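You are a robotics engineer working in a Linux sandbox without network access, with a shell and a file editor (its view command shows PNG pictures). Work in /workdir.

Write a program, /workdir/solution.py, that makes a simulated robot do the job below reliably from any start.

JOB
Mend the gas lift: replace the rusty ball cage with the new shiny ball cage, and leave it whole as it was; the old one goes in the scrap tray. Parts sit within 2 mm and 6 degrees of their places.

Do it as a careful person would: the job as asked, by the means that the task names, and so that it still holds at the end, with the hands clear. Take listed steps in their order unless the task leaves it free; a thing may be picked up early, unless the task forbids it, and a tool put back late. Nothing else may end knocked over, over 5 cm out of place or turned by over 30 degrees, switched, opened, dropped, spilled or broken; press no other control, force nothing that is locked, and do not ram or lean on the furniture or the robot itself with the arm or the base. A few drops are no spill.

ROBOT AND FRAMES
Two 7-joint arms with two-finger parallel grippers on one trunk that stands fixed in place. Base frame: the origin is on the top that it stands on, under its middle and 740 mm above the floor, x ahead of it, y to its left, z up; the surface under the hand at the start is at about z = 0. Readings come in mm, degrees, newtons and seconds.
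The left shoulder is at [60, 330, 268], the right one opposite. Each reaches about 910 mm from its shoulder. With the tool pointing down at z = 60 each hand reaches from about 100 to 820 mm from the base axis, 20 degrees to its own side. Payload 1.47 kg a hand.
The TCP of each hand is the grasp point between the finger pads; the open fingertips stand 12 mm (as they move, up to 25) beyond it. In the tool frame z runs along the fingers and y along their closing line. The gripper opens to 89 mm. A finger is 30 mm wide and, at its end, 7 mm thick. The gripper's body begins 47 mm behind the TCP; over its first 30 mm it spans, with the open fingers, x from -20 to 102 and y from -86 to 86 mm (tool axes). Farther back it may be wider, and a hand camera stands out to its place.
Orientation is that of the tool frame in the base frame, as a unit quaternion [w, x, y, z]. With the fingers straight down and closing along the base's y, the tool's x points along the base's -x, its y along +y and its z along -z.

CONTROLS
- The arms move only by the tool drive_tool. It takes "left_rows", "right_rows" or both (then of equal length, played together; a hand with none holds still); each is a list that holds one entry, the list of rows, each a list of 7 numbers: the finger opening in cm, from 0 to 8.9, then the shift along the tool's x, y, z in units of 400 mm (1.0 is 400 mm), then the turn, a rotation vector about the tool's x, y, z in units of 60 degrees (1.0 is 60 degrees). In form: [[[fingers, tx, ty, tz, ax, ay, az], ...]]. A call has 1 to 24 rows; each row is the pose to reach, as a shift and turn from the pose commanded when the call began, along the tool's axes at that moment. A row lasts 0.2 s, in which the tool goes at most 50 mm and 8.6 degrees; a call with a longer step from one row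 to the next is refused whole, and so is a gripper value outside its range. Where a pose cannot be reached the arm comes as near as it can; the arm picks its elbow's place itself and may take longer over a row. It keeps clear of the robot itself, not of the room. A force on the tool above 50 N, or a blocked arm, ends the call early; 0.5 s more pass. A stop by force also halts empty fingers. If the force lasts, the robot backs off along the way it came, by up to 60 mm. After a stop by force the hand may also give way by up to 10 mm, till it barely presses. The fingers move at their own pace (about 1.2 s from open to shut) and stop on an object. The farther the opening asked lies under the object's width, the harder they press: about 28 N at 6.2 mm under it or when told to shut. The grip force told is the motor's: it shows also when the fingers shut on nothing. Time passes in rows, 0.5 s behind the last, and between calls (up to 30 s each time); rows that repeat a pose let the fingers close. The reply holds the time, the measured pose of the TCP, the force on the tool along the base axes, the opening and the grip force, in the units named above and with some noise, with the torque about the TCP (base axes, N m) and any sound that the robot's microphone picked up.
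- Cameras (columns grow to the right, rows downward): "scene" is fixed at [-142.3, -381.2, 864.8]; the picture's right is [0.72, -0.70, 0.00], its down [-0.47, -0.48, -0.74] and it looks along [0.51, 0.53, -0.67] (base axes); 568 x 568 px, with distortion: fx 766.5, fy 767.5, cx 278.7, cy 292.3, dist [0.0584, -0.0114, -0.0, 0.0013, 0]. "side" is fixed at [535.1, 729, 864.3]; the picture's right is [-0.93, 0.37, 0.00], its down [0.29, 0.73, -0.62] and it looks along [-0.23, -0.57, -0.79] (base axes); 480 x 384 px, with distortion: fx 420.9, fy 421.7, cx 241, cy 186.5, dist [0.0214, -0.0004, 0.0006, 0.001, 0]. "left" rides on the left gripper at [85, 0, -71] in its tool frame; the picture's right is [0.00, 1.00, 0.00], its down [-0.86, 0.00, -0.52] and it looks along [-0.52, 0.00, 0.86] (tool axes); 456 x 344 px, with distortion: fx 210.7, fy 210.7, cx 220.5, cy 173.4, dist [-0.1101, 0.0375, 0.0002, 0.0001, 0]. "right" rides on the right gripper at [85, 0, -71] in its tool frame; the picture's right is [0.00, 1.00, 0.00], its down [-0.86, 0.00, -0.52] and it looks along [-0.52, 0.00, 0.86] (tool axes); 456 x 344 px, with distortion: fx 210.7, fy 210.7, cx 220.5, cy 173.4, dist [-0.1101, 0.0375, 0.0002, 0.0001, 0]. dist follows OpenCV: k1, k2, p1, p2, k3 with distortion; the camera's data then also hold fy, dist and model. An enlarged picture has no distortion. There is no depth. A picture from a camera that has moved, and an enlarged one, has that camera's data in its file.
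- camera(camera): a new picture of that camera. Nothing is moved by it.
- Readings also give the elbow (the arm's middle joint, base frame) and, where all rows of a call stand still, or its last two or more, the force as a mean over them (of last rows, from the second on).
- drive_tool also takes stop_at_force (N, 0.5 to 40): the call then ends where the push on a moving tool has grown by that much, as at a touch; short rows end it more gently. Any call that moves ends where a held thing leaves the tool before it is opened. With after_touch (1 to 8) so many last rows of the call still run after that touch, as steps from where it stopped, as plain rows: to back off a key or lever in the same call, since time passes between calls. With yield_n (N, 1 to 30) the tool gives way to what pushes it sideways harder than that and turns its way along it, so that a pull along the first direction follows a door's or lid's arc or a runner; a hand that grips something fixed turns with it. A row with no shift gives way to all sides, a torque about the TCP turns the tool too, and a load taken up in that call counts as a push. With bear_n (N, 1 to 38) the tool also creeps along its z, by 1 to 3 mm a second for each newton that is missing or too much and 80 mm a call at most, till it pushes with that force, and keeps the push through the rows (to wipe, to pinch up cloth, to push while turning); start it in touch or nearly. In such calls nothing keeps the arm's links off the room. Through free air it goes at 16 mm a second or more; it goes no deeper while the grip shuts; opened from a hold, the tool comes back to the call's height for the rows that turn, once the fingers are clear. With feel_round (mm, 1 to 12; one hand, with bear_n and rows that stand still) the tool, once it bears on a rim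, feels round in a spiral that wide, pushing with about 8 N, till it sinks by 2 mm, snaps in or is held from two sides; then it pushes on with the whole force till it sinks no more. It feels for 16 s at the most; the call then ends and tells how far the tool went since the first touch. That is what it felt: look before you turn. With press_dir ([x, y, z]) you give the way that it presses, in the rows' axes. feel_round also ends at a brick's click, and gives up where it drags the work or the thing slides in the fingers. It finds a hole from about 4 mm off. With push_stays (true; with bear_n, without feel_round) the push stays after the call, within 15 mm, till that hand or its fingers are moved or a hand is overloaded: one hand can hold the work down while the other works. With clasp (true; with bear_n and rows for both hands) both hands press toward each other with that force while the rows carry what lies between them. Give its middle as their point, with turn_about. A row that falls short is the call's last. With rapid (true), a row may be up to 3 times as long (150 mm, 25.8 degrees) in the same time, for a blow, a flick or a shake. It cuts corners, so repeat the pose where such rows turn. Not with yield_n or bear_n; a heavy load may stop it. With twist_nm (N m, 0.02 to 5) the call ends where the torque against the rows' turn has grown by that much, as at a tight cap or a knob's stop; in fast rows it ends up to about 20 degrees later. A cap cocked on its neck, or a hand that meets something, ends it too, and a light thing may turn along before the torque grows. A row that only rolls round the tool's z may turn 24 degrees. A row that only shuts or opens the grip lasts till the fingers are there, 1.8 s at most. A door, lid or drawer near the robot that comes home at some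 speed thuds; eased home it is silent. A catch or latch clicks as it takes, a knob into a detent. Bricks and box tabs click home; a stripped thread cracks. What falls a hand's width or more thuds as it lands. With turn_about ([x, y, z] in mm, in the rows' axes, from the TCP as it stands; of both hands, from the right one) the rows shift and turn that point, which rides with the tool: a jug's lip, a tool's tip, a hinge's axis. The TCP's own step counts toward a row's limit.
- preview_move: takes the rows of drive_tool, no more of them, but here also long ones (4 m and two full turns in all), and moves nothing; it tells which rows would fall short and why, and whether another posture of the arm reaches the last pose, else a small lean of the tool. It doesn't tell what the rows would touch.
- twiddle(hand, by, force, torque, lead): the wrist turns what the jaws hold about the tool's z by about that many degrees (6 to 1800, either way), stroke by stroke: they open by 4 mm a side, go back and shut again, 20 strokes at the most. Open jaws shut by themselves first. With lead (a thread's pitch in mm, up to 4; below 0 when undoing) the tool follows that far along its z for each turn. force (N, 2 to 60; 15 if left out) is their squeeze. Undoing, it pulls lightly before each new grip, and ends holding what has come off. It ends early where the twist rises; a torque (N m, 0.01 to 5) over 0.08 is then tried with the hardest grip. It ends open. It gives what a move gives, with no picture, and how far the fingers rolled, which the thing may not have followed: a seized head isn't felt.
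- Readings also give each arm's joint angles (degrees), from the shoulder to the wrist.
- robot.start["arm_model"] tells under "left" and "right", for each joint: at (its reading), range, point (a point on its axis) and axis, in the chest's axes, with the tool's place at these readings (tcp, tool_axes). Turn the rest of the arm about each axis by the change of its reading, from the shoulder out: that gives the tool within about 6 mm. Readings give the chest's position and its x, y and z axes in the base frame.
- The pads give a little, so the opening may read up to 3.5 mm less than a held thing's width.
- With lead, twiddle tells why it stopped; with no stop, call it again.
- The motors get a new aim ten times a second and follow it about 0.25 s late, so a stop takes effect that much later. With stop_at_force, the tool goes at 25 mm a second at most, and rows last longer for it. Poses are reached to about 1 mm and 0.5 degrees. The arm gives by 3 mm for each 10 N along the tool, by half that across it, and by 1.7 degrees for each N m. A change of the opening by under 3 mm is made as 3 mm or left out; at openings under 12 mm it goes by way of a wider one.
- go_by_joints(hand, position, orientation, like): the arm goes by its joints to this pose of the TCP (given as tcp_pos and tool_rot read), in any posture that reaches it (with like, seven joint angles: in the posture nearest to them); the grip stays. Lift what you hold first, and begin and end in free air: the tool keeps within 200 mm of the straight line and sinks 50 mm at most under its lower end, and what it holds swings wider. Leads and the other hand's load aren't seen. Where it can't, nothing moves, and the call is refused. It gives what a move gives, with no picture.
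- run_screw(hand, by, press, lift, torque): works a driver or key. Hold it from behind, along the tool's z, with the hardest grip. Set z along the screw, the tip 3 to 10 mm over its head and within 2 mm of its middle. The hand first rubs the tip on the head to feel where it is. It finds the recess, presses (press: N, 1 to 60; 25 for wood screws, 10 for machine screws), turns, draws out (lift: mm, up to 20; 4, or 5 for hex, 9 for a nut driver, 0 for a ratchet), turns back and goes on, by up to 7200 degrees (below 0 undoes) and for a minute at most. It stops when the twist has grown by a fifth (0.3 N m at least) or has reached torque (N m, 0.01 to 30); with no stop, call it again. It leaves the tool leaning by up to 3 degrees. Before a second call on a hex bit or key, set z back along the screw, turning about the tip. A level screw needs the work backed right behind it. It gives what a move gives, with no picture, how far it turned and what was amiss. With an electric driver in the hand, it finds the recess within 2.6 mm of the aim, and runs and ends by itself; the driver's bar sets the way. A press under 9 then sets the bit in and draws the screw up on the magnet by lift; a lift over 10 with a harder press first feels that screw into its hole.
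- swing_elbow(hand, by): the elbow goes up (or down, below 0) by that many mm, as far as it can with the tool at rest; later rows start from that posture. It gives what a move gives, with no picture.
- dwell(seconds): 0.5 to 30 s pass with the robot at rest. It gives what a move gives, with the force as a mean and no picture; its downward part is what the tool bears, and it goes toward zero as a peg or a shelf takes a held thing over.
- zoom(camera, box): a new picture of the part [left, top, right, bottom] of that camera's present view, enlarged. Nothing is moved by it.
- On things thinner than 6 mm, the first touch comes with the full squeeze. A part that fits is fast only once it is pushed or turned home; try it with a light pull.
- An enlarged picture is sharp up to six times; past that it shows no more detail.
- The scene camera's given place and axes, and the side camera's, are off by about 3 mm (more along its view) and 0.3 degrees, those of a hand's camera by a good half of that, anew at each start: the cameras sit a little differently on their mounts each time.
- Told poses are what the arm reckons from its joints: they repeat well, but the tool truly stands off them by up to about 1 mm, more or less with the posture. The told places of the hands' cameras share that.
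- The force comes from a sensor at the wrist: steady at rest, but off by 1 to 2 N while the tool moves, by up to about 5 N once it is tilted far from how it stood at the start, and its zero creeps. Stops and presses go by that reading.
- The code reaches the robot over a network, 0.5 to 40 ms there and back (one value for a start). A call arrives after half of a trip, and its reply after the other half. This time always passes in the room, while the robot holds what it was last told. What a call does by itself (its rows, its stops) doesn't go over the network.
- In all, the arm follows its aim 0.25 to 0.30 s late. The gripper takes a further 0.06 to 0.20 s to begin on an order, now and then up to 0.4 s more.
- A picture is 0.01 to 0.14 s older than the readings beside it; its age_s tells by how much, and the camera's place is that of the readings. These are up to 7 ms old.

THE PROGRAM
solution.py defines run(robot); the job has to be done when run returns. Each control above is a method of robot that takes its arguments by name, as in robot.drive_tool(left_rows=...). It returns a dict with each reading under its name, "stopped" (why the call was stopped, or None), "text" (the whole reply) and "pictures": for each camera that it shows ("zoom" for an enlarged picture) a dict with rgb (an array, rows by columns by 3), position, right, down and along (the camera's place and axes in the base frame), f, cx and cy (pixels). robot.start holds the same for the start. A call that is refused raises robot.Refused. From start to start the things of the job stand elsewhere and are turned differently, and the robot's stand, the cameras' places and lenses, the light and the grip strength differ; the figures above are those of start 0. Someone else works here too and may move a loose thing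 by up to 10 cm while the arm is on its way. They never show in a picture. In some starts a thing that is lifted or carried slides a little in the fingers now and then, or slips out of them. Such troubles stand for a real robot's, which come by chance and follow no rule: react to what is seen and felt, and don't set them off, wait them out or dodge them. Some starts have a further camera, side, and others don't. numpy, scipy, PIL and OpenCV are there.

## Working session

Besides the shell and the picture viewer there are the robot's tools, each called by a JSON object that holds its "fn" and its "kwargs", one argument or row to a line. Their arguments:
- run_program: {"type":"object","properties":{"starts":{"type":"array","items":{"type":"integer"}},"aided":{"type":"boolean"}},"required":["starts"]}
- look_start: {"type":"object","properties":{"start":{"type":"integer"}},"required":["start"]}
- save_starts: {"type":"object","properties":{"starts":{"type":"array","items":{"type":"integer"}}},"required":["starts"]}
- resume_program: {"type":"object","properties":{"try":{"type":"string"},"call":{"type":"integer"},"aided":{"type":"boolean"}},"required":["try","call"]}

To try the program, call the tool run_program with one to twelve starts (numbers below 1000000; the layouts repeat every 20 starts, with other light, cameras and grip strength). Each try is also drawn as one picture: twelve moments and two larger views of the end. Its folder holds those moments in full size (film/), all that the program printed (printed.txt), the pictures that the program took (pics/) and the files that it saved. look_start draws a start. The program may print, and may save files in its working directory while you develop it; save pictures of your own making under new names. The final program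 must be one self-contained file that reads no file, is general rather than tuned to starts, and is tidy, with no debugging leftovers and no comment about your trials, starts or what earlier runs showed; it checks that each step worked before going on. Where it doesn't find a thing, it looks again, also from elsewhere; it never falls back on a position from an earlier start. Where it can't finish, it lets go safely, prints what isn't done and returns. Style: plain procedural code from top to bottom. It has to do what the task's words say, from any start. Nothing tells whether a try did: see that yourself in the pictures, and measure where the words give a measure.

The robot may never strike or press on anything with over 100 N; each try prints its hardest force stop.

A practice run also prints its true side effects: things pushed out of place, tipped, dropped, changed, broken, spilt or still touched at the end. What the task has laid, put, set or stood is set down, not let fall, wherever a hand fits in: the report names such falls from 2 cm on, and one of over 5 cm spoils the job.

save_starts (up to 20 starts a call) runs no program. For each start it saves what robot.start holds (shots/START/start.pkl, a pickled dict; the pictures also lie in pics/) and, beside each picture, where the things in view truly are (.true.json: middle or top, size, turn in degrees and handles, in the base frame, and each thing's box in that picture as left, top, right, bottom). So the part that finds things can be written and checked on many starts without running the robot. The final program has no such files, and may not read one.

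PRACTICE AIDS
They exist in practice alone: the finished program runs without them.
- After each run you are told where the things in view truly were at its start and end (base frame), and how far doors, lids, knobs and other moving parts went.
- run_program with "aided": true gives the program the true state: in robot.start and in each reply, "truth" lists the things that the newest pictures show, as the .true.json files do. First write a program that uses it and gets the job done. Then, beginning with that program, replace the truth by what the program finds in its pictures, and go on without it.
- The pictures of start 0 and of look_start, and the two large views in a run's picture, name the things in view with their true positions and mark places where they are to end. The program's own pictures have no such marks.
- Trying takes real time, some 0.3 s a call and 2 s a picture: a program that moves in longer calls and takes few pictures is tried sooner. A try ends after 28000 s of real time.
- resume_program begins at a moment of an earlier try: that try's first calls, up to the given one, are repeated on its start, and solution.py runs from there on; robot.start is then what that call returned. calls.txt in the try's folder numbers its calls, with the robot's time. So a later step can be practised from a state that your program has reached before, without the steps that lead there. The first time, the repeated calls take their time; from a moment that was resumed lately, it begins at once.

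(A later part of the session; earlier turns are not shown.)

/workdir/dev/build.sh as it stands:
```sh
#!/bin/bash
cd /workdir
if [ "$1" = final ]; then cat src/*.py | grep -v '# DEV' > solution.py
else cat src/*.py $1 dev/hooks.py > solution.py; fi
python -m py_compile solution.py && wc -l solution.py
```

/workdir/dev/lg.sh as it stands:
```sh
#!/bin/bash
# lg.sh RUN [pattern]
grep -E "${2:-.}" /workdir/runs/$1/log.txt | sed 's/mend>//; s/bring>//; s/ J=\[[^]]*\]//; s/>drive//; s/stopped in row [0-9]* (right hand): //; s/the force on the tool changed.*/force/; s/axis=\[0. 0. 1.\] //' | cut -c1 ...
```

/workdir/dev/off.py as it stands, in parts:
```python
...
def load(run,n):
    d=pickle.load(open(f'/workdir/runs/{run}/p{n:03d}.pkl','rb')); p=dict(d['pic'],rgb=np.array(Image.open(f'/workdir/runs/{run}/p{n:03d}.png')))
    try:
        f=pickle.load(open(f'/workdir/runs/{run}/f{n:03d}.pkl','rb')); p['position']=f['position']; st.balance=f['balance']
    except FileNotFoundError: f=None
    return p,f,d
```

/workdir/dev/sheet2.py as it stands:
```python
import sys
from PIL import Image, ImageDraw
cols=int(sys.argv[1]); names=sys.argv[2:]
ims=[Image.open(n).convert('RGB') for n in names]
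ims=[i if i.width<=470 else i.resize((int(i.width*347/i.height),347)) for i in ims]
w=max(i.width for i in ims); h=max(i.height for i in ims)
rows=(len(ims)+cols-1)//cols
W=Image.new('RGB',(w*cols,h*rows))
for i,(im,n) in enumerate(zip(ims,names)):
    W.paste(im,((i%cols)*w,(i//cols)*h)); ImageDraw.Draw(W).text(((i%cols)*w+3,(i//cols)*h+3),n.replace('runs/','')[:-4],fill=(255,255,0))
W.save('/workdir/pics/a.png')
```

```bash
cd /workdir; for r in 034_start87 034_start85 034_start98; do echo == $r; dev/lg.sh $r . 150 | sed -n '/INJECT drop/,$p' | grep -E 'grip>(lower|trim|move_z|set_fingers)|take>move_z|AGAIN|hang' | sed 's/attempt>//; s/mount>//; s/take>take>//; s/ypr=//' | tail -48; done
```

```text
== 034_start87
AGAIN the fingers missed the upper race
#587 [655.5] grip>set_fingers>drive r p=[529.6, -12.6, 62.1] [-7.6 -0.  -0.1] F=[-0.1, 0.2, 0.5] g=35.7/0.1
#589 [658.4] grip>lower>move_z>drive r p=[529.9, -13.5, 26.7] [-7.6 -0.  -0.1] F=[0.1, 0.2, 0.2] g=35.7/0.0
#590 [660.1] grip>lower>move_z>drive r p=[530.2, -13.2, 24.8] [-7.6 -0.  -0.1] F=[-0.1, -0.3, 1.0] g=35.7/0.0 STOP force
#591 [661.0] grip>move_z>drive r p=[530.3, -13.1, 24.7] [-7.6  0.   0. ] F=[-0.4, -0.8, 2.6] g=35.7/0.1
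#592 [662.4] grip>set_fingers>drive r p=[530.5, -13.1, 25.3] [-7.6  0.   0. ] F=[-0.2, -0.7, 4.4] g=25.6/27.5
#593 [664.1] move_z>drive r p=[530.2, -12.9, 47.7] [-7.6  0.   0. ] F=[-0.1, 0.1, -0.1] g=25.6/28.4
   hang upper race [ 0.13  0.18 23.25] -> [-0.11  0.09 23.82] axis [ 0.01 -0.   -1.  ]
AGAIN the upper race slipped out of the fingers
#602 [670.8] grip>set_fingers>drive r p=[529.8, -13.7, 62.9] [-7.6 -0.1  0. ] F=[0.4, 0.4, 0.1] g=35.9/0.0
#604 [673.7] grip>lower>move_z>drive r p=[527.4, -14.7, 26.8] [-7.6 -0.1  0. ] F=[-0.1, 0.1, 0.2] g=35.9/0.0
#605 [675.0] grip>lower>move_z>drive r p=[527.5, -15.0, 24.7] [-7.6 -0.1  0. ] F=[-0.1, -0.1, 0.6] g=35.9/0.0 STOP force
#606 [675.9] grip>move_z>drive r p=[527.5, -14.9, 24.7] [-7.6  0.   0. ] F=[-0.5, -0.3, 2.8] g=35.9/0.0
#607 [677.5] grip>set_fingers>drive r p=[527.8, -14.5, 25.3] [-7.6  0.   0. ] F=[-0.8, -1.0, 4.2] g=25.2/27.7
#608 [678.2] move_z>drive r p=[527.6, -14.4, 26.7] [-7.6  0.   0. ] F=[0.3, -0.4, 2.9] g=0.0/21.8 STOP force
AGAIN the upper race slipped out of the fingers
#621 [686.7] grip>set_fingers>drive r p=[526.4, -27.4, 61.6] [-7.6  0.   0. ] F=[-0.1, 0.2, -0.3] g=35.9/0.0
#623 [689.6] grip>lower>move_z>drive r p=[525.8, -28.0, 26.4] [-7.6  0.   0. ] F=[-0.1, 0.1, 0.2] g=35.9/0.0
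#624 [691.0] grip>lower>move_z>drive r p=[526.2, -27.8, 24.7] [-7.6  0.   0. ] F=[0.2, -0.1, 0.7] g=35.9/0.0 STOP force
#625 [692.0] grip>move_z>drive r p=[526.2, -27.8, 24.7] [-7.6  0.   0. ] F=[-0.6, -0.7, 2.9] g=35.9/0.2
#626 [693.3] grip>set_fingers>drive r p=[526.6, -27.6, 25.4] [-7.6  0.   0. ] F=[-0.1, -0.3, 3.8] g=25.2/27.7
#627 [694.1] move_z>drive r p=[526.5, -27.2, 26.8] [-7.6  0.   0. ] F=[-0.3, -0.4, 2.9] g=0.0/22.5 STOP force
AGAIN the upper race slipped out of the fingers
#640 [702.3] grip>set_fingers>drive r p=[525.2, -39.6, 61.3] [-7.6  0.   0. ] F=[0.1, 0.3, 0.2] g=35.9/0.1
#642 [705.2] grip>lower>move_z>drive r p=[525.6, -39.1, 26.2] [-7.6  0.   0. ] F=[0.1, 0.2, 0.1] g=35.9/0.0
#643 [706.5] grip>lower>move_z>drive r p=[525.7, -38.8, 24.5] [-7.6  0.   0. ] F=[0.1, 0.3, 0.5] g=35.9/0.0 STOP force
#644 [707.4] grip>move_z>drive r p=[525.4, -39.0, 24.5] [-7.6  0.   0. ] F=[-0.1, 0.1, 2.7] g=35.9/0.0
#645 [708.8] grip>set_fingers>drive r p=[525.3, -39.1, 25.2] [-7.6  0.   0. ] F=[0.1, 0.2, 3.6] g=25.2/28.4
#646 [710.5] move_z>drive r p=[525.5, -39.7, 47.3] [-7.6  0.   0. ] F=[0.3, 0.3, 0.1] g=25.2/27.6
   hang upper race [-0.46  0.17 23.15] -> [-0.93  0.17 23.85] axis [ 0.02 -0.   -1.  ]
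   hang upper race [-0.93  0.17 23.85] -> [-2.29  0.15 25.24] axis [ 0.04  0.   -1.  ]
#665 [729.5] grip>set_fingers>drive r p=[329.0, 157.9, 184.8] [-7.2  0.1 -0. ] F=[0.2, 0.1, 0.1] g=60.5/0.1
#667 [732.8] grip>lower>move_z>drive r p=[328.8, 158.0, 123.8] [-7.2  0.1 -0. ] F=[0.2, 0.1, 0.3] g=60.5/0.1
#668 [734.6] grip>lower>move_z>drive r p=[328.9, 158.5, 118.1] [-7.2  0.1 -0. ] F=[0.2, 0.3, 0.2] g=60.5/0.0
#669 [735.5] grip>trim>drive r p=[328.8, 158.3, 117.0] [-7.2  0.1 -0. ] F=[0.1, 0.6, 0.0] g=60.5/0.0
#670 [737.4] grip>set_fingers>drive r p=[329.2, 158.1, 117.1] [-7.2  0.1 -0. ] F=[-0.1, 0.5, 0.2] g=49.6/27.4
#671 [739.1] move_z>drive r p=[328.5, 158.0, 141.4] [-7.2  0.1 -0. ] F=[0.1, 0.1, -2.8] g=49.6/27.6
   hang tube [-0.42  1.03 -7.23] -> [-1.46 -0.01 -7.31] axis [-0. -0. -1.]
   hang tube [-1.46 -0.01 -7.31] -> [-0.84 -0.31 -7.04] axis [-0. -0. -1.]
#712 [784.8] grip>set_fingers>drive r p=[477.4, -48.6, 76.7] [-7.5  0.1  0.1] F=[-0.1, -0.1, 0.2] g=30.0/0.0
#714 [787.7] grip>lower>move_z>drive r p=[476.3, -48.4, 32.5] [-7.5  0.1  0.1] F=[0.2, 0.0, 0.6] g=30.0/0.0
#715 [789.4] grip>lower>move_z>drive r p=[476.7, -48.2, 25.8] [-7.5  0.1  0.1] F=[-0.1, 0.0, 0.1] g=30.0/0.0
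#716 [790.4] grip>trim>drive r p=[476.8, -48.3, 27.4] [-7.5  0.1  0.1] F=[0.4, 0.1, -0.1] g=30.0/0.0
#717 [791.3] grip>trim>drive r p=[476.9, -48.1, 26.1] [-7.5  0.1  0.1] F=[0.2, -0.1, 0.2] g=30.0/0.0
#718 [792.7] grip>set_fingers>drive r p=[476.9, -48.2, 26.1] [-7.5  0.1  0.1] F=[0.4, 0.1, 0.1] g=19.9/27.9
#719 [794.4] move_z>drive r p=[476.6, -48.1, 50.4] [-7.5  0.1  0.1] F=[0.0, -0.2, 0.1] g=19.9/28.3
   hang cap [-0.14  0.55  8.91] -> [-0.53  0.01  9.3 ] axis [ 0.01  0.   -1.  ]
   hang cap [-0.53  0.01  9.3 ] -> [-0.57  0.23  9.13] axis [ 0.01  0.   -1.  ]
== 034_start85
AGAIN the upper race slipped out of the fingers
AGAIN the upper race lay in a tight place
#241 [257.6] grip>set_fingers>drive r p=[326.1, 138.6, 62.3] [-22.4  -0.1  -0.3] F=[-0.1, 0.1, 0.2] g=36.0/0.1
#243 [260.5] grip>lower>move_z>drive r p=[326.6, 139.0, 27.1] [-22.4  -0.1  -0.3] F=[0.0, 0.1, 0.2] g=36.0/0.1
#244 [262.3] grip>lower>move_z>drive r p=[326.6, 139.3, 24.9] [-22.4  -0.1  -0.1] F=[0.0, 0.2, 0.3] g=36.0/0.3 STOP force
#245 [263.2] grip>move_z>drive r p=[326.7, 139.3, 24.9] [-22.4  -0.1   0. ] F=[-0.3, -0.7, 2.7] g=35.7/0.1
#246 [265.4] grip>set_fingers>drive r p=[326.6, 139.2, 26.9] [-22.4   0.    0. ] F=[-0.5, 0.0, 1.8] g=0.0/20.2 STOP the he
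AGAIN the fingers missed the upper race
#259 [273.7] grip>set_fingers>drive r p=[334.8, 156.1, 62.3] [-7.8 -0.1  0. ] F=[0.1, -0.1, 0.2] g=36.0/0.0
#261 [276.6] grip>lower>move_z>drive r p=[334.9, 156.3, 27.0] [-7.8 -0.1  0. ] F=[0.1, -0.1, 0.2] g=36.0/0.2
#262 [278.2] grip>lower>move_z>drive r p=[335.1, 156.4, 24.7] [-7.8  0.   0. ] F=[0.1, -0.1, 0.6] g=36.0/0.0 STOP force
#263 [279.2] grip>move_z>drive r p=[335.1, 156.5, 24.7] [-7.8  0.   0. ] F=[-0.5, -0.6, 2.8] g=36.0/0.7
#264 [280.5] grip>set_fingers>drive r p=[335.4, 156.9, 25.6] [-7.8  0.   0. ] F=[-0.7, -0.8, 4.1] g=25.5/27.6
#265 [281.6] move_z>drive r p=[335.5, 156.1, 40.1] [-7.8  0.   0. ] F=[0.1, -0.1, 0.3] g=0.0/20.3 STOP the held thing left
AGAIN the upper race slipped out of the fingers
#275 [287.5] grip>set_fingers>drive r p=[335.5, 162.3, 62.1] [-7.8  0.   0. ] F=[0.2, -0.2, 0.0] g=36.0/0.1
#277 [290.4] grip>lower>move_z>drive r p=[335.2, 161.8, 26.9] [-7.3  0.1 -0.1] F=[0.1, -0.2, 0.1] g=36.0/0.1
#278 [292.0] grip>lower>move_z>drive r p=[335.4, 162.2, 24.6] [-7.3  0.   0. ] F=[-0.1, -0.2, 0.3] g=36.0/0.1 STOP force
#279 [293.0] grip>move_z>drive r p=[335.5, 162.4, 24.6] [-7.3  0.   0. ] F=[-0.4, -0.4, 2.4] g=35.7/0.0
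#280 [294.6] grip>set_fingers>drive r p=[335.6, 162.8, 25.7] [-7.5  0.   0.1] F=[0.0, -0.4, 3.7] g=25.5/27.6
#281 [295.6] move_z>drive r p=[335.1, 161.6, 38.1] [-7.3  0.   0. ] F=[-0.2, -0.1, 0.2] g=0.0/21.1 STOP the held thing lef
AGAIN the upper race slipped out of the fingers
#294 [303.9] grip>set_fingers>drive r p=[334.9, 170.7, 62.4] [-7.3  0.   0. ] F=[0.3, 0.0, 0.1] g=36.0/0.0
#296 [306.9] grip>lower>move_z>drive r p=[335.3, 170.8, 26.8] [-7.3  0.   0. ] F=[0.0, 0.0, -0.1] g=36.0/0.0
#297 [308.3] grip>lower>move_z>drive r p=[335.5, 171.4, 24.8] [-7.3  0.   0. ] F=[0.0, 0.2, 0.4] g=36.0/0.1 STOP force
#298 [309.3] grip>move_z>drive r p=[335.5, 171.4, 24.8] [-7.3  0.   0. ] F=[-0.4, -0.7, 2.3] g=36.0/0.5
#299 [310.6] grip>set_fingers>drive r p=[335.4, 171.6, 25.5] [-7.3  0.   0. ] F=[-0.3, -0.5, 3.6] g=25.2/27.8
#300 [312.4] move_z>drive r p=[335.2, 170.6, 47.6] [-7.3  0.   0. ] F=[0.1, 0.1, 0.1] g=25.2/28.2
   hang upper race [ 0.15 -0.44 23.23] -> [ 0.17  0.2  23.25] axis [ 0.01 -0.   -1.  ]
   hang upper race [ 0.17  0.2  23.25] -> [-0.49  0.02 24.2 ] axis [ 0.03 -0.   -1.  ]
#319 [332.3] grip>set_fingers>drive r p=[219.1, -0.7, 184.7] [-7.7 -0.1  0.1] F=[-0.1, -0.2, 0.1] g=60.3/0.0
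#321 [335.6] grip>lower>move_z>drive r p=[219.2, -0.7, 123.3] [-7.7  0.   0.1] F=[0.0, 0.2, 0.0] g=60.3/0.1
#322 [337.4] grip>lower>move_z>drive r p=[219.2, -0.3, 117.7] [-7.7 -0.1  0.1] F=[0.1, -0.1, 0.0] g=60.3/0.0
#323 [339.3] grip>set_fingers>drive r p=[219.2, -0.4, 117.8] [-7.7 -0.1  0.2] F=[0.0, -0.4, 0.6] g=49.3/27.0
#324 [341.1] move_z>drive r p=[219.4, -0.7, 141.5] [-7.7 -0.1  0.2] F=[-0.1, 0.0, -3.0] g=49.3/27.4
   hang tube [-0.97 -0.01 -6.82] -> [-0.75  0.03 -6.66] axis [-0.  0. -1.]
   hang tube [-0.75  0.03 -6.66] -> [-0.76  0.11 -6.83] axis [ 0.  0. -1.]
#350 [371.0] grip>set_fingers>drive r p=[348.6, 100.4, 77.4] [-7.7  0.   0.2] F=[0.0, -0.1, -0.1] g=29.9/0.1
#352 [373.9] grip>lower>move_z>drive r p=[349.4, 100.4, 32.5] [-7.7  0.   0.1] F=[-0.1, 0.0, 0.3] g=29.9/0.1
#353 [375.7] grip>lower>move_z>drive r p=[349.2, 100.4, 26.4] [-7.7  0.   0.1] F=[0.2, -0.1, 0.1] g=29.9/0.0
#354 [376.8] grip>set_fingers>drive r p=[349.2, 100.5, 26.4] [-7.7  0.   0.1] F=[0.2, 0.0, 0.2] g=19.7/27.8
#355 [378.6] move_z>drive r p=[349.3, 100.1, 50.1] [-7.7  0.   0.1] F=[-0.1, -0.2, -0.3] g=19.7/27.9
   hang cap [-0.74 -0.03  9.22] -> [-1.17  0.07  9.17] axis [ 0.01  0.   -1.  ]
   hang cap [-1.17  0.07  9.17] -> [-0.62 -0.16  9.19] axis [ 0.01  0.   -1.  ]
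== 034_start98
AGAIN the upper race slipped out of the fingers
AGAIN the upper race lay in a tight place
AGAIN the upper race lay in a tight place
#237 [249.1] grip>set_fingers>drive r p=[217.4, 47.9, 61.8] [-7.7 -0.3  0.1] F=[0.3, -0.5, -0.2] g=36.1/0.1
#239 [251.9] grip>lower>move_z>drive r p=[217.2, 47.5, 27.1] [-7.7 -0.3  0.1] F=[0.2, -0.7, -0.3] g=36.1/0.1
#240 [253.4] grip>lower>move_z>drive r p=[217.5, 47.9, 24.7] [-7.7 -0.3  0.1] F=[0.3, -0.5, 0.2] g=36.1/0.1 STOP force
#241 [254.3] grip>move_z>drive r p=[217.5, 48.0, 24.7] [-7.6 -0.3  0. ] F=[0.1, -1.2, 2.7] g=36.1/0.3
#242 [255.4] grip>set_fingers>drive r p=[217.7, 48.7, 25.2] [-7.7 -0.2  0.1] F=[-0.1, -1.2, 3.8] g=25.5/20.2
#243 [257.2] move_z>drive r p=[217.1, 48.2, 47.8] [-7.6 -0.2  0. ] F=[0.3, -0.6, -0.4] g=25.5/19.9
   hang upper race [ 0.31 -0.38 22.89] -> [-0.25  0.13 23.96] axis [ 0.01  0.   -1.  ]
   hang upper race [-0.25  0.13 23.96] -> [-0.42  0.55 24.06] axis [ 0.02  0.   -1.  ]
#261 [275.1] grip>set_fingers>drive r p=[269.7, 159.1, 184.2] [-7.6 -0.1  0. ] F=[0.3, -0.5, -0.1] g=59.6/0.1
#263 [278.4] grip>lower>move_z>drive r p=[269.8, 159.0, 123.3] [-7.6 -0.1 -0.1] F=[0.0, -0.3, -0.1] g=59.6/0.0
#264 [280.1] grip>lower>move_z>drive r p=[269.7, 159.5, 117.7] [-7.6 -0.1  0. ] F=[0.4, -0.6, 0.2] g=59.6/0.0
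#265 [281.8] grip>set_fingers>drive r p=[269.6, 159.2, 117.6] [-7.6 -0.1  0. ] F=[0.4, -1.0, 0.3] g=49.6/19.7
#266 [283.5] move_z>drive r p=[269.6, 159.5, 141.8] [-7.6 -0.1 -0.1] F=[0.0, -0.8, -3.4] g=49.6/19.9
   hang tube [-0.07  0.02 -7.11] -> [-0.29  0.08 -6.53] axis [ 0.  0. -1.]
   hang tube [-0.29  0.08 -6.53] -> [ 0.05  0.15 -6.46] axis [ 0.01  0.   -1.  ]
#308 [330.5] grip>set_fingers>drive r p=[194.3, 50.7, 77.4] [-7.3  0.4  0.1] F=[0.6, -0.4, 0.0] g=30.0/0.2
#310 [333.3] grip>lower>move_z>drive r p=[193.5, 51.5, 32.7] [-7.3  0.4  0.1] F=[0.3, -0.2, 0.1] g=30.0/0.0
#311 [335.1] grip>lower>move_z>drive r p=[193.9, 51.3, 26.6] [-7.3  0.4  0.1] F=[0.0, -0.5, 0.0] g=30.0/0.0
#312 [336.2] grip>set_fingers>drive r p=[194.0, 51.3, 26.6] [-7.3  0.4  0.1] F=[0.1, -0.5, 0.0] g=19.6/19.7
#313 [337.9] move_z>drive r p=[193.5, 51.2, 50.4] [-7.3  0.4  0.1] F=[0.2, -0.1, -0.2] g=19.6/19.6
   hang cap [-0.12 -0.24  9.44] -> [-0.49  0.41  9.51] axis [ 0.02  0.   -1.  ]
   hang cap [-0.49  0.41  9.51] -> [-0.39 -0.03  9.63] axis [ 0.02  0.   -1.  ]
```

```bash
cd /workdir; dev/build.sh
```

```text
1227 solution.py
```

{"fn": "run_program", "kwargs": {
  "starts": [103,104,105,106,107,108,109,110,111,112,113,114]
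}}

```text
start 103: the program ran to its end; ended at 302 s after 266 calls; force stops 0; side effects: none; picture: runs/035_start103/film.png
truly, at the start (base frame, mm): shiny ball cage middle [305.0, -130.0, 25.0], turned -90.0 degrees; lift tube middle [375.0, 0.0, 107.0], turned -90.0 degrees; end washer middle [375.0, 0.0, 171.0], turned -90.0 degrees; retaining cap middle [375.0, 0.0, 183.0], turned -90.0 degrees; scrap tray top [345.0, -252.0, 4.0], turned -85.0 degrees; leaflet middle [627.0, 5.0, 133.0], turned -75.0 degrees
truly, at the end (base frame, mm): shiny ball cage middle [375.0, 0.0, 160.0], turned -90.0 degrees; lift tube middle [375.0, 0.0, 107.0], turned -89.0 degrees; end washer middle [375.0, 0.0, 171.0], turned -89.0 degrees; retaining cap middle [375.0, 0.0, 183.0], turned -89.0 degrees; rusty ball cage middle [348.0, -254.0, 7.0], turned -90.0 degrees; scrap tray top [345.0, -252.0, 4.0], turned -85.0 degrees; scrap tray middle [345.0, -252.0, 13.0], turned -85.0 degrees; leaflet middle [627.0, 5.0, 133.0], turned -75.0 degrees
Done.

start 104: the program ran to its end; ended at 301 s after 277 calls; force stops 0; side effects: none; picture: runs/035_start104/film.png
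truly, at the start (base frame, mm): shiny ball cage middle [305.0, -180.0, 25.0], turned -90.0 degrees; lift tube middle [375.0, -50.0, 107.0], turned -90.0 degrees; end washer middle [375.0, -50.0, 171.0], turned -90.0 degrees; retaining cap middle [375.0, -50.0, 183.0], turned -90.0 degrees; scrap tray top [265.0, -317.0, 4.0], turned -75.0 degrees; scrap tray middle [265.0, -317.0, 13.0], turned -75.0 degrees; leaflet middle [568.0, 60.0, 133.0], turned -87.0 degrees
truly, at the end (base frame, mm): shiny ball cage middle [375.0, -50.0, 160.0], turned -88.0 degrees; lift tube middle [375.0, -50.0, 107.0], turned -90.0 degrees; end washer middle [375.0, -50.0, 171.0], turned -90.0 degrees; retaining cap middle [375.0, -50.0, 183.0], turned -89.0 degrees; rusty ball cage middle [264.0, -318.0, 7.0], turned -86.0 degrees; scrap tray top [265.0, -317.0, 4.0], turned -75.0 degrees; leaflet middle [568.0, 60.0, 133.0], turned -87.0 degrees; scrap tray middle [265.0, -317.0, 13.0], turned -75.0 degrees
Once more: the rusty cage did not come free.
Done.

start 105: the program ran to its end; ended at 352 s after 324 calls; force stops 0; side effects: none; picture: runs/035_start105/film.png
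truly, at the start (base frame, mm): shiny ball cage middle [305.0, -130.0, 25.0], turned -90.0 degrees; lift tube middle [375.0, 0.0, 107.0], turned -90.0 degrees; end washer middle [375.0, 0.0, 171.0], turned -90.0 degrees; retaining cap middle [375.0, 0.0, 183.0], turned -90.0 degrees; scrap tray top [481.0, -171.0, 4.0], turned -94.0 degrees; leaflet middle [556.0, 127.0, 133.0], turned -93.0 degrees
truly, at the end (base frame, mm): shiny ball cage middle [375.0, 0.0, 160.0], turned -88.0 degrees; lift tube middle [375.0, 0.0, 107.0], turned -86.0 degrees; end washer middle [375.0, 0.0, 171.0], turned 65.0 degrees; retaining cap middle [375.0, 0.0, 183.0], turned -89.0 degrees; rusty ball cage middle [486.0, -171.0, 7.0], turned -84.0 degrees; scrap tray top [481.0, -171.0, 4.0], turned -94.0 degrees; scrap tray middle [481.0, -171.0, 13.0], turned -94.0 degrees; leaflet middle [556.0, 127.0, 133.0], turned -93.0 degrees
Once more: the rusty cage slipped out of the fingers.
Once more: the tube slipped out of the fingers.
Done.

start 106: the program ran to its end; ended at 282 s after 259 calls; force stops 0; side effects: none; picture: runs/035_start106/film.png
truly, at the start (base frame, mm): shiny ball cage middle [305.0, -130.0, 25.0], turned -90.0 degrees; lift tube middle [375.0, 0.0, 107.0], turned -90.0 degrees; end washer middle [375.0, 0.0, 171.0], turned -90.0 degrees; retaining cap middle [375.0, 0.0, 183.0], turned -90.0 degrees; scrap tray top [416.0, -157.0, 4.0], turned 28.0 degrees; leaflet middle [644.0, 44.0, 133.0], turned -85.0 degrees; scrap tray middle [416.0, -157.0, 13.0], turned 28.0 degrees
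truly, at the end (base frame, mm): shiny ball cage middle [375.0, 0.0, 160.0], turned -89.0 degrees; lift tube middle [375.0, 0.0, 107.0], turned -90.0 degrees; end washer middle [375.0, 0.0, 171.0], turned -90.0 degrees; retaining cap middle [375.0, 0.0, 183.0], turned -89.0 degrees; rusty ball cage middle [417.0, -161.0, 7.0], turned -89.0 degrees; scrap tray top [416.0, -157.0, 4.0], turned 28.0 degrees; scrap tray middle [416.0, -157.0, 13.0], turned 28.0 degrees
Done.

start 107: the program ran to its end; ended at 290 s after 257 calls; force stops 0; side effects: none; picture: runs/035_start107/film.png
truly, at the start (base frame, mm): shiny ball cage middle [305.0, -80.0, 25.0], turned -90.0 degrees; lift tube middle [375.0, 50.0, 107.0], turned -90.0 degrees; end washer middle [375.0, 50.0, 171.0], turned -90.0 degrees; retaining cap middle [375.0, 50.0, 183.0], turned -90.0 degrees; scrap tray top [426.0, -129.0, 4.0], turned -122.0 degrees; scrap tray middle [426.0, -129.0, 13.0], turned -122.0 degrees
truly, at the end (base frame, mm): shiny ball cage middle [375.0, 50.0, 160.0], turned -87.0 degrees; lift tube middle [375.0, 50.0, 107.0], turned -90.0 degrees; end washer middle [375.0, 50.0, 171.0], turned -90.0 degrees; retaining cap middle [375.0, 50.0, 183.0], turned -89.0 degrees; rusty ball cage middle [431.0, -132.0, 7.0], turned -89.0 degrees; scrap tray top [426.0, -129.0, 4.0], turned -122.0 degrees; scrap tray middle [426.0, -129.0, 13.0], turned -122.0 degrees
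Done.

start 108: the program ran to its end; ended at 285 s after 257 calls; force stops 0; side effects: none; picture: runs/035_start108/film.png
truly, at the start (base frame, mm): shiny ball cage middle [305.0, -130.0, 25.0], turned -90.0 degrees; lift tube middle [375.0, 0.0, 107.0], turned -90.0 degrees; end washer middle [375.0, 0.0, 171.0], turned -90.0 degrees; retaining cap middle [375.0, 0.0, 183.0], turned -90.0 degrees; scrap tray top [390.0, -247.0, 4.0], turned -52.0 degrees; scrap tray middle [390.0, -247.0, 13.0], turned -52.0 degrees; leaflet middle [627.0, 104.0, 133.0], turned -80.0 degrees
truly, at the end (base frame, mm): shiny ball cage middle [375.0, 0.0, 160.0], turned -87.0 degrees; lift tube middle [375.0, 0.0, 107.0], turned -90.0 degrees; end washer middle [375.0, 0.0, 171.0], turned -90.0 degrees; retaining cap middle [375.0, 0.0, 183.0], turned -89.0 degrees; rusty ball cage middle [391.0, -250.0, 7.0], turned -86.0 degrees; scrap tray top [390.0, -247.0, 4.0], turned -52.0 degrees; scrap tray middle [390.0, -247.0, 13.0], turned -52.0 degrees
Done.

start 109: the program ran to its end; ended at 314 s after 273 calls; force stops 0; side effects: none; picture: runs/035_start109/film.png
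truly, at the start (base frame, mm): shiny ball cage middle [305.0, -130.0, 25.0], turned -90.0 degrees; lift tube middle [375.0, 0.0, 107.0], turned -90.0 degrees; end washer middle [375.0, 0.0, 171.0], turned -90.0 degrees; retaining cap middle [375.0, 0.0, 183.0], turned -90.0 degrees; scrap tray top [180.0, -41.0, 4.0], turned -23.0 degrees; leaflet middle [566.0, 82.0, 133.0], turned -95.0 degrees
truly, at the end (base frame, mm): shiny ball cage middle [375.0, 0.0, 160.0], turned -86.0 degrees; lift tube middle [374.0, 0.0, 107.0], turned -89.0 degrees; end washer middle [375.0, 0.0, 171.0], turned -96.0 degrees; retaining cap middle [375.0, 0.0, 183.0], turned -89.0 degrees; rusty ball cage middle [177.0, -43.0, 7.0], turned -86.0 degrees; scrap tray top [180.0, -41.0, 4.0], turned -23.0 degrees; scrap tray middle [180.0, -41.0, 13.0], turned -23.0 degrees; leaflet middle [566.0, 82.0, 133.0], turned -95.0 degrees
Once more: the rusty cage did not come free.
Done.

start 110: the program ran to its end; ended at 408 s after 364 calls; force stops 0; side effects: none; picture: runs/035_start110/film.png
truly, at the start (base frame, mm): shiny ball cage middle [205.0, 70.0, 25.0], turned -90.0 degrees; lift tube middle [275.0, 200.0, 107.0], turned -90.0 degrees; end washer middle [275.0, 200.0, 171.0], turned -90.0 degrees; retaining cap middle [275.0, 200.0, 183.0], turned -90.0 degrees; scrap tray top [175.0, -66.0, 4.0], turned -118.0 degrees; leaflet middle [535.0, 210.0, 133.0], turned -81.0 degrees
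truly, at the end (base frame, mm): shiny ball cage middle [275.0, 200.0, 160.0], turned -84.0 degrees; lift tube middle [275.0, 200.0, 107.0], turned -89.0 degrees; end washer middle [275.0, 200.0, 171.0], turned -97.0 degrees; retaining cap middle [275.0, 200.0, 183.0], turned -89.0 degrees; rusty ball cage middle [178.0, -69.0, 7.0], turned -88.0 degrees; scrap tray top [175.0, -66.0, 4.0], turned -118.0 degrees; scrap tray middle [175.0, -66.0, 13.0], turned -118.0 degrees
Once more: the rusty cage did not come free.
Once more: the washer had shifted on the tube.
Done.

start 111: the program ran to its end; ended at 347 s after 301 calls; force stops 0; side effects: none; picture: runs/035_start111/film.png
truly, at the start (base frame, mm): shiny ball cage middle [255.0, -30.0, 25.0], turned -90.0 degrees; lift tube middle [325.0, 100.0, 107.0], turned -90.0 degrees; end washer middle [325.0, 100.0, 171.0], turned -90.0 degrees; retaining cap middle [325.0, 100.0, 183.0], turned -90.0 degrees; scrap tray top [300.0, -143.0, 4.0], turned -94.0 degrees
truly, at the end (base frame, mm): shiny ball cage middle [325.0, 100.0, 160.0], turned -91.0 degrees; lift tube middle [325.0, 100.0, 107.0], turned -90.0 degrees; end washer middle [325.0, 100.0, 171.0], turned -90.0 degrees; retaining cap middle [325.0, 100.0, 183.0], turned -89.0 degrees; rusty ball cage middle [304.0, -145.0, 7.0], turned -86.0 degrees; scrap tray top [300.0, -143.0, 4.0], turned -94.0 degrees; scrap tray middle [300.0, -143.0, 13.0], turned -94.0 degrees; leaflet middle [610.0, 30.0, 133.0], turned -93.0 degrees
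Once more: the rusty cage did not come free.
Once more: the rusty cage did not come free.
Once more: the rusty cage did not come free.
Done.

start 112: the program ran to its end; ended at 287 s after 261 calls; force stops 0; side effects: none; picture: runs/035_start112/film.png
truly, at the start (base frame, mm): shiny ball cage middle [305.0, -30.0, 25.0], turned -90.0 degrees; lift tube middle [375.0, 100.0, 107.0], turned -90.0 degrees; end washer middle [375.0, 100.0, 171.0], turned -90.0 degrees; retaining cap middle [375.0, 100.0, 183.0], turned -90.0 degrees; scrap tray top [300.0, -146.0, 4.0], turned -60.0 degrees; leaflet middle [626.0, 118.0, 133.0], turned -79.0 degrees; scrap tray middle [300.0, -146.0, 13.0], turned -60.0 degrees
truly, at the end (base frame, mm): shiny ball cage middle [375.0, 100.0, 160.0], turned -30.0 degrees; lift tube middle [374.0, 100.0, 107.0], turned -90.0 degrees; end washer middle [375.0, 100.0, 171.0], turned -90.0 degrees; retaining cap middle [375.0, 100.0, 183.0], turned -89.0 degrees; rusty ball cage middle [301.0, -149.0, 7.0], turned -89.0 degrees; scrap tray top [300.0, -146.0, 4.0], turned -60.0 degrees; scrap tray middle [300.0, -146.0, 13.0], turned -60.0 degrees
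Done.

start 113: the program ran to its end; ended at 283 s after 259 calls; force stops 0; side effects: none; picture: runs/035_start113/film.png
truly, at the start (base frame, mm): shiny ball cage middle [305.0, -30.0, 25.0], turned -90.0 degrees; lift tube middle [375.0, 100.0, 107.0], turned -90.0 degrees; end washer middle [375.0, 100.0, 171.0], turned -90.0 degrees; retaining cap middle [375.0, 100.0, 183.0], turned -90.0 degrees; scrap tray top [240.0, -183.0, 4.0], turned -87.0 degrees; leaflet middle [621.0, 59.0, 133.0], turned -95.0 degrees; scrap tray middle [240.0, -183.0, 13.0], turned -87.0 degrees
truly, at the end (base frame, mm): shiny ball cage middle [375.0, 100.0, 160.0], turned -88.0 degrees; lift tube middle [375.0, 100.0, 107.0], turned -89.0 degrees; end washer middle [375.0, 100.0, 171.0], turned -88.0 degrees; retaining cap middle [375.0, 100.0, 183.0], turned -89.0 degrees; rusty ball cage middle [241.0, -184.0, 7.0], turned -90.0 degrees; scrap tray top [240.0, -183.0, 4.0], turned -87.0 degrees; scrap tray middle [240.0, -183.0, 13.0], turned -87.0 degrees
Done.

start 114: the program ran to its end; ended at 297 s after 267 calls; force stops 0; side effects: none; picture: runs/035_start114/film.png
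truly, at the start (base frame, mm): shiny ball cage middle [305.0, -80.0, 25.0], turned -90.0 degrees; lift tube middle [375.0, 50.0, 107.0], turned -90.0 degrees; end washer middle [375.0, 50.0, 171.0], turned -90.0 degrees; retaining cap middle [375.0, 50.0, 183.0], turned -90.0 degrees; scrap tray top [322.0, -239.0, 4.0], turned -116.0 degrees; scrap tray middle [322.0, -239.0, 13.0], turned -116.0 degrees; leaflet middle [642.0, 130.0, 133.0], turned -100.0 degrees
truly, at the end (base frame, mm): shiny ball cage middle [375.0, 50.0, 160.0], turned -85.0 degrees; lift tube middle [375.0, 50.0, 107.0], turned -89.0 degrees; end washer middle [375.0, 50.0, 171.0], turned -89.0 degrees; retaining cap middle [375.0, 50.0, 183.0], turned -89.0 degrees; rusty ball cage middle [324.0, -241.0, 7.0], turned -90.0 degrees; scrap tray top [322.0, -239.0, 4.0], turned -116.0 degrees; scrap tray middle [322.0, -239.0, 13.0], turned -116.0 degrees
Done.
```

View /workdir/runs/035_start105/film.png

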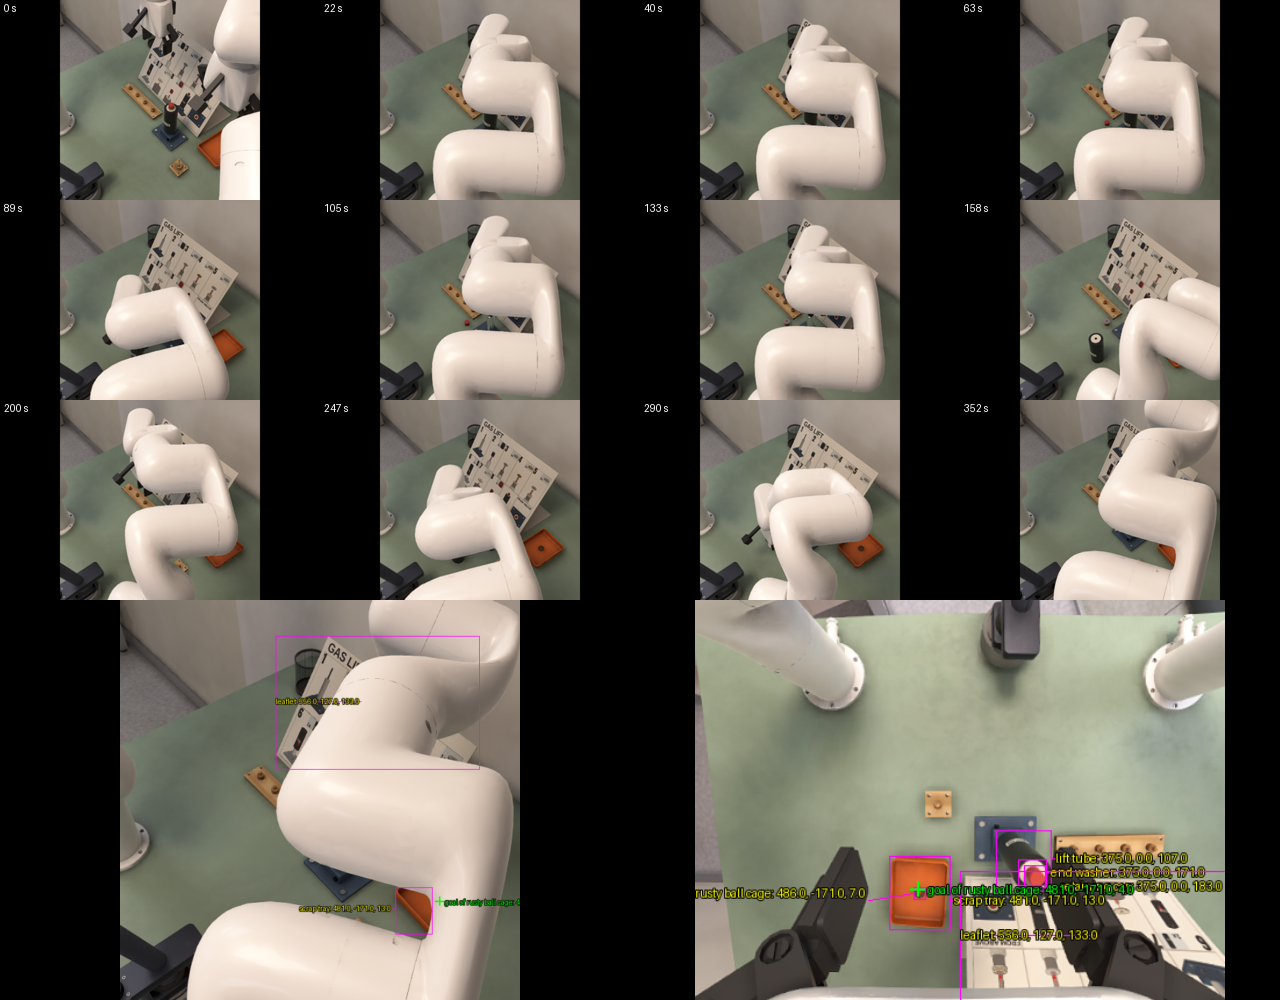

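```bash
cd /workdir; ls pics | head -60; cat runs/035_start105/printed.txt; dev/lg.sh 035_start105 'AGAIN|hang|washer off|PUT|STOP the held' 190
```

```text
a.png
all_hand.png
all_scene.png
Once more: the rusty cage slipped out of the fingers.
Once more: the tube slipped out of the fingers.
Done.
#29 [27.6] attempt>prepare>measure_lift>lower>move_z r p=[377.1, 3.0, 193.6] ypr=[-7.8  0.   0.2] F=[-0.4, 0.0, 0.8] g=39.5/0.2 STOP force
   hang cap [0.38 2.83 8.65] -> [-0.45  2.43  9.07] axis [ 0.01 -0.   -1.  ]
   hang cap [-0.45  0.    9.07] -> [-0.42  0.27  9.41] axis [ 0.02 -0.   -1.  ]
#54 [56.2] attempt>park>set_down>lower>move_z r p=[339.3, 99.8, 25.8] ypr=[-7.3 -0.1  0.2] F=[0.0, 0.4, 0.4] g=19.5/28.0 STOP force
   PUT cap [340.   100.    17.44] [339.06 100.19  16.97]
   hang tube [-0.2  -0.33 -7.34] -> [-0.24  0.   -7.63] axis [-0.   -0.01 -1.  ]
   hang tube [-0.24  0.   -7.63] -> [-0.55 -0.4  -7.44] axis [-0.   -0.01 -1.  ]
#80 [87.6] attempt>park>set_down>lower>move_z r p=[219.5, 0.2, 116.8] ypr=[-7.6  0.1 -0.4] F=[0.0, -0.1, -2.5] g=49.7/27.7 STOP force
   PUT tube [220.     0.   124.44] [220.11   0.58 124.27]
   hang upper race [ 0.47 -0.06 18.81] -> [-0.3   0.14 18.82] axis [ 0.01  0.   -1.  ]
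   PUT cap [339.06 100.19  16.97] [339.23 100.01  16.99]
   hang upper race [-0.3   0.14 18.82] -> [-0.29  0.14 19.35] axis [ 0.01  0.   -1.  ]
#109 [117.0] attempt>park>set_down>lower>move_z r p=[338.9, 100.7, 37.9] ypr=[-7.6 -0.1  0.1] F=[0.0, 0.2, 0.4] g=25.5/28.0 STOP force
   PUT upper race [339.23 100.01  19.49] [338.89 101.22  19.53]
AGAIN the rusty cage slipped out of the fingers
   hang rusty cage [ 0.44  0.03 21.95] -> [ 0.38 -0.02 22.37] axis [-0.  0. -1.]
   hang rusty cage [ 0.38 -0.02 22.37] -> [ 0.1   0.37 22.62] axis [ 0.01  0.   -1.  ]
#151 [159.8] attempt>scrap>set_down>lower>move_z r p=[487.3, -171.3, 30.2] ypr=[-7.6 -0.1  0.1] F=[-0.3, 0.1, 0.3] g=22.9/27.7 STOP force
   PUT rusty cage [ 487.02 -170.77    8.34] [ 486.75 -171.29    8.32]
   PUT lower race [376.19   0.21 156.74] [375.98   0.07 157.03]
   hang shiny cage [-0.56  0.38 17.63] -> [-1.3   0.15 18.44] axis [ 0.02 -0.   -1.  ]
   hang shiny cage [-1.3   0.15 18.44] -> [-1.55  0.1  17.88] axis [ 0.01 -0.   -1.  ]
#182 [194.4] attempt>mount>thread>slide_on>lower>move_z r p=[375.4, 0.4, 182.5] ypr=[-7.5  0.1 -0.2] F=[-0.2, 0.0, 0.8] g=23.1/28.0 STOP force
   PUT shiny cage [376.19   0.21 161.64] [376.23   0.34 161.72]
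   hang upper race [-0.55 -0.31 18.74] -> [-0.76  0.08 19.6 ] axis [ 0.01  0.   -1.  ]
   hang upper race [-0.76  0.08 19.6 ] -> [-0.58  0.09 19.46] axis [ 0.01  0.   -1.  ]
   PUT upper race [376.19   0.21 165.24] [375.72   0.38 165.53]
   hang tube [-0.29  0.03 -7.26] -> [-0.42 -0.25 -7.18] axis [ 0. -0. -1.]
AGAIN the tube slipped out of the fingers
   hang tube [ 0.35 -0.19 -7.12] -> [ 0.43 -0.05 -7.3 ] axis [ 0. -0. -1.]
   hang tube [ 0.43 -0.05 -7.3 ] -> [ 0.47 -0.03 -7.46] axis [ 0. -0. -1.]
   washer off [-3.82  0.17  0.  ] spin 0.06680974233712167
   PUT tube [376.19   0.21 169.24] [376.75   0.15 168.79]
   PUT end washer [376.19   0.21 172.24] None
#271 [292.1] attempt>mount>take>grip>lower>move_z r p=[235.2, 59.0, 24.1] ypr=[-7.3  0.1 -0. ] F=[0.2, 0.1, -0.2] g=40.0/0.0 STOP force
   hang end washer [ 0.43 -0.58 21.94] -> [-0.09  0.16 22.26] axis [ 0.01  0.   -1.  ]
   hang end washer [-0.09  0.16 22.26] -> [-0.24  0.22 21.95] axis [ 0.  0. -1.]
   PUT end washer [376.19   0.21 172.24] [375.76   0.68 172.63]
   hang cap [0.35 0.56 9.21] -> [0.16 0.17 9.51] axis [ 0.01  0.   -1.  ]
   hang cap [0.16 0.17 9.51] -> [0.08 0.23 9.34] axis [ 0.01  0.   -1.  ]
   PUT cap [376.19   0.21 191.44] [376.3    0.16 191.23]
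   PUT rusty cage [ 486.75 -171.29    8.32] [ 486.73 -171.05    8.44]
```

```bash
cd /workdir; ls runs | head -12; ls runs/001_start0 runs/001_start0/pics | head -40
```

```text
002_start0
003_start0
004_start0
005_start0
006_start15
007_start3
008_start0
008_start1
008_start4
008_start5
008_start7
008_start8ls: cannot access 'runs/001_start0': No such file or directory
ls: cannot access 'runs/001_start0/pics': No such file or directory
```

```bash
cd /workdir; ls runs/002_start0 runs/002_start0/pics | grep -v json | head -60; cat runs/002_start0/calls.txt | head -30 | cut -c1-150
```

```text
runs/002_start0:
cage.png
calls.txt
film
film.png
leaf.png
leaf1.png
leaf2.png
leaf3.png
leaf4.png
leafL.png
leafS.png
lift.png
liftL.png
pics
printed.txt
rack.png
solution.py

runs/002_start0/pics:
000_left.png
000_right.png
000_scene.png
000_side.png
001_zoom.png
002_zoom.png
003_zoom.png
004_zoom.png
005_zoom.png
006_zoom.png
007_zoom.png
008_zoom.png
009_zoom.png
010_zoom.png
011_zoom.png
1 0.0 s zoom
2 0.2 s zoom
3 0.3 s zoom
4 0.5 s zoom
5 0.6 s zoom
6 0.8 s zoom
7 0.9 s zoom
8 1.1 s zoom
9 1.2 s zoom
10 1.3 s zoom
11 1.4 s zoom
```

```bash
cd /workdir/runs/002_start0; python /workdir/dev/sheet2.py 2 leaf1.png leaf2.png leaf3.png leaf4.png
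```

```text
(no output)
```

View /workdir/pics/a.png

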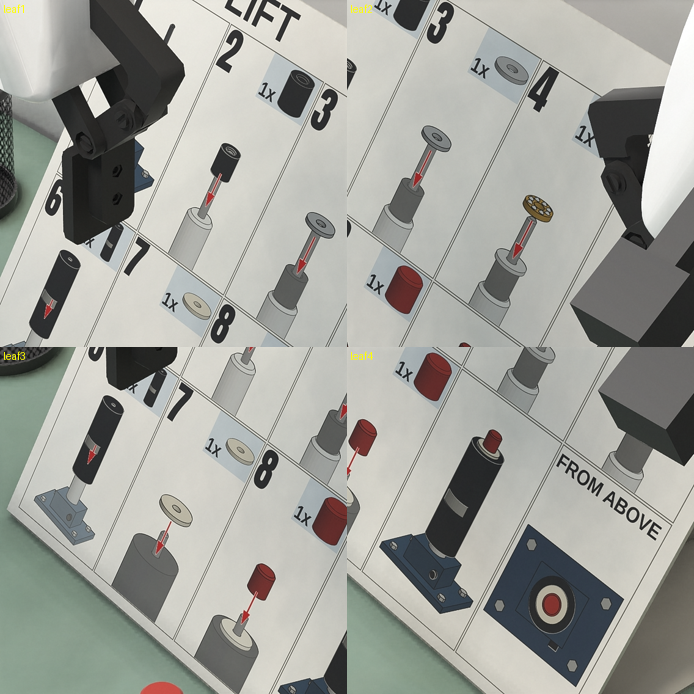

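View /workdir/runs/002_start0/leaf.png

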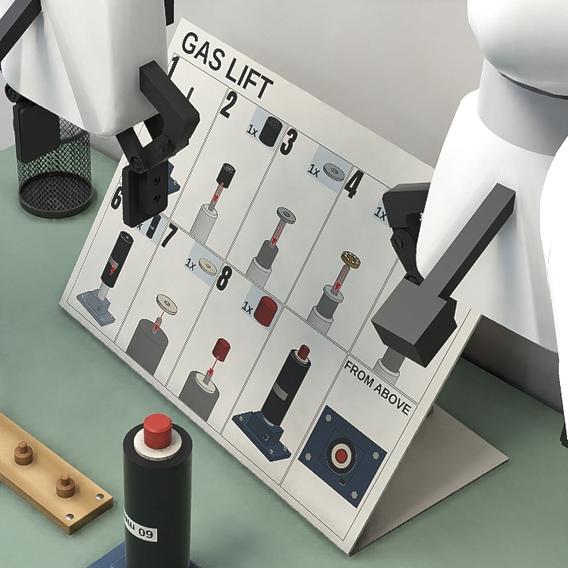

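```bash
cd /workdir; python - <<'E'
import json,glob,pickle,numpy as np
for s in range(20):
    T={}
    for f in glob.glob(f'shots/{s}/pics/*.true.json')+glob.glob(f'shots/{s}/*.true.json'):
        d=json.load(open(f))
        things=d if isinstance(d,list) else d.get('things',d)
        for t in things:
            T.setdefault(t['name'],t)
    st=pickle.load(open(f'shots/{s}/start.pkl','rb'))
    def p(n):
        t=T.get(n); 
        return None if not t else [int(v) for v in (t.get('middle') or t.get('top'))[:2]]
    print(s,'L',p('lift tube'),'tray',p('scrap tray'),'leaf',p('leaflet'),'R',np.round(st['right_tcp_pos']),'Lh',np.round(st['left_tcp_pos']),[(n,p(n)) for n in T if n not in('lift tube','scrap tray','leaflet','shiny ball cage','end washer','retaining cap')])
E
```

```text
Traceback (most recent call last):
  File "<stdin>", line 13, in <module>
  File "<stdin>", line 12, in p
TypeError: 'NoneType' object is not subscriptable
```

```bash
cd /workdir; ls shots/0 shots/0/pics; head -c 700 shots/0/pics/000_scene.true.json
```

```text
shots/0:
pics
start.pkl

shots/0/pics:
000_left.json
000_left.png
000_left.true.json
000_right.json
000_right.png
000_right.true.json
000_scene.json
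000_scene.png
000_scene.true.json
000_side.json
000_side.png
000_side.true.json
{"time_s": 0.0, "things": [{"name": "shiny ball cage", "centre": [305.0, 20.0, 25.0], "size": [24.0, 24.0, 6.0], "yaw": -90.0, "tilt": 0, "foot_top_z": [22.0, 28.0], "box": [302, 449, 320, 467]}, {"name": "lift tube", "centre": [375.0, 150.0, 107.0], "size": [50.0, 50.0, 125.0], "yaw": -90.0, "tilt": 0, "foot_top_z": [45.0, 170.0], "box": [262, 291, 300, 380]}, {"name": "end washer", "centre": [375.0, 150.0, 171.0], "size": [34.0, 34.0, 3.0], "yaw": -90.0, "tilt": 0, "foot_top_z": [170.0, 173.0], "box": [268, 294, 294, 312]}, {"name": "retaining cap", "centre": [375.0, 150.0, 183.0], "size": [20.0, 20.0, 18.0], "yaw": -90.0, "tilt": 0, "foot_top_z": [174.0, 192.0], "box": [273, 286, 288, 305
```

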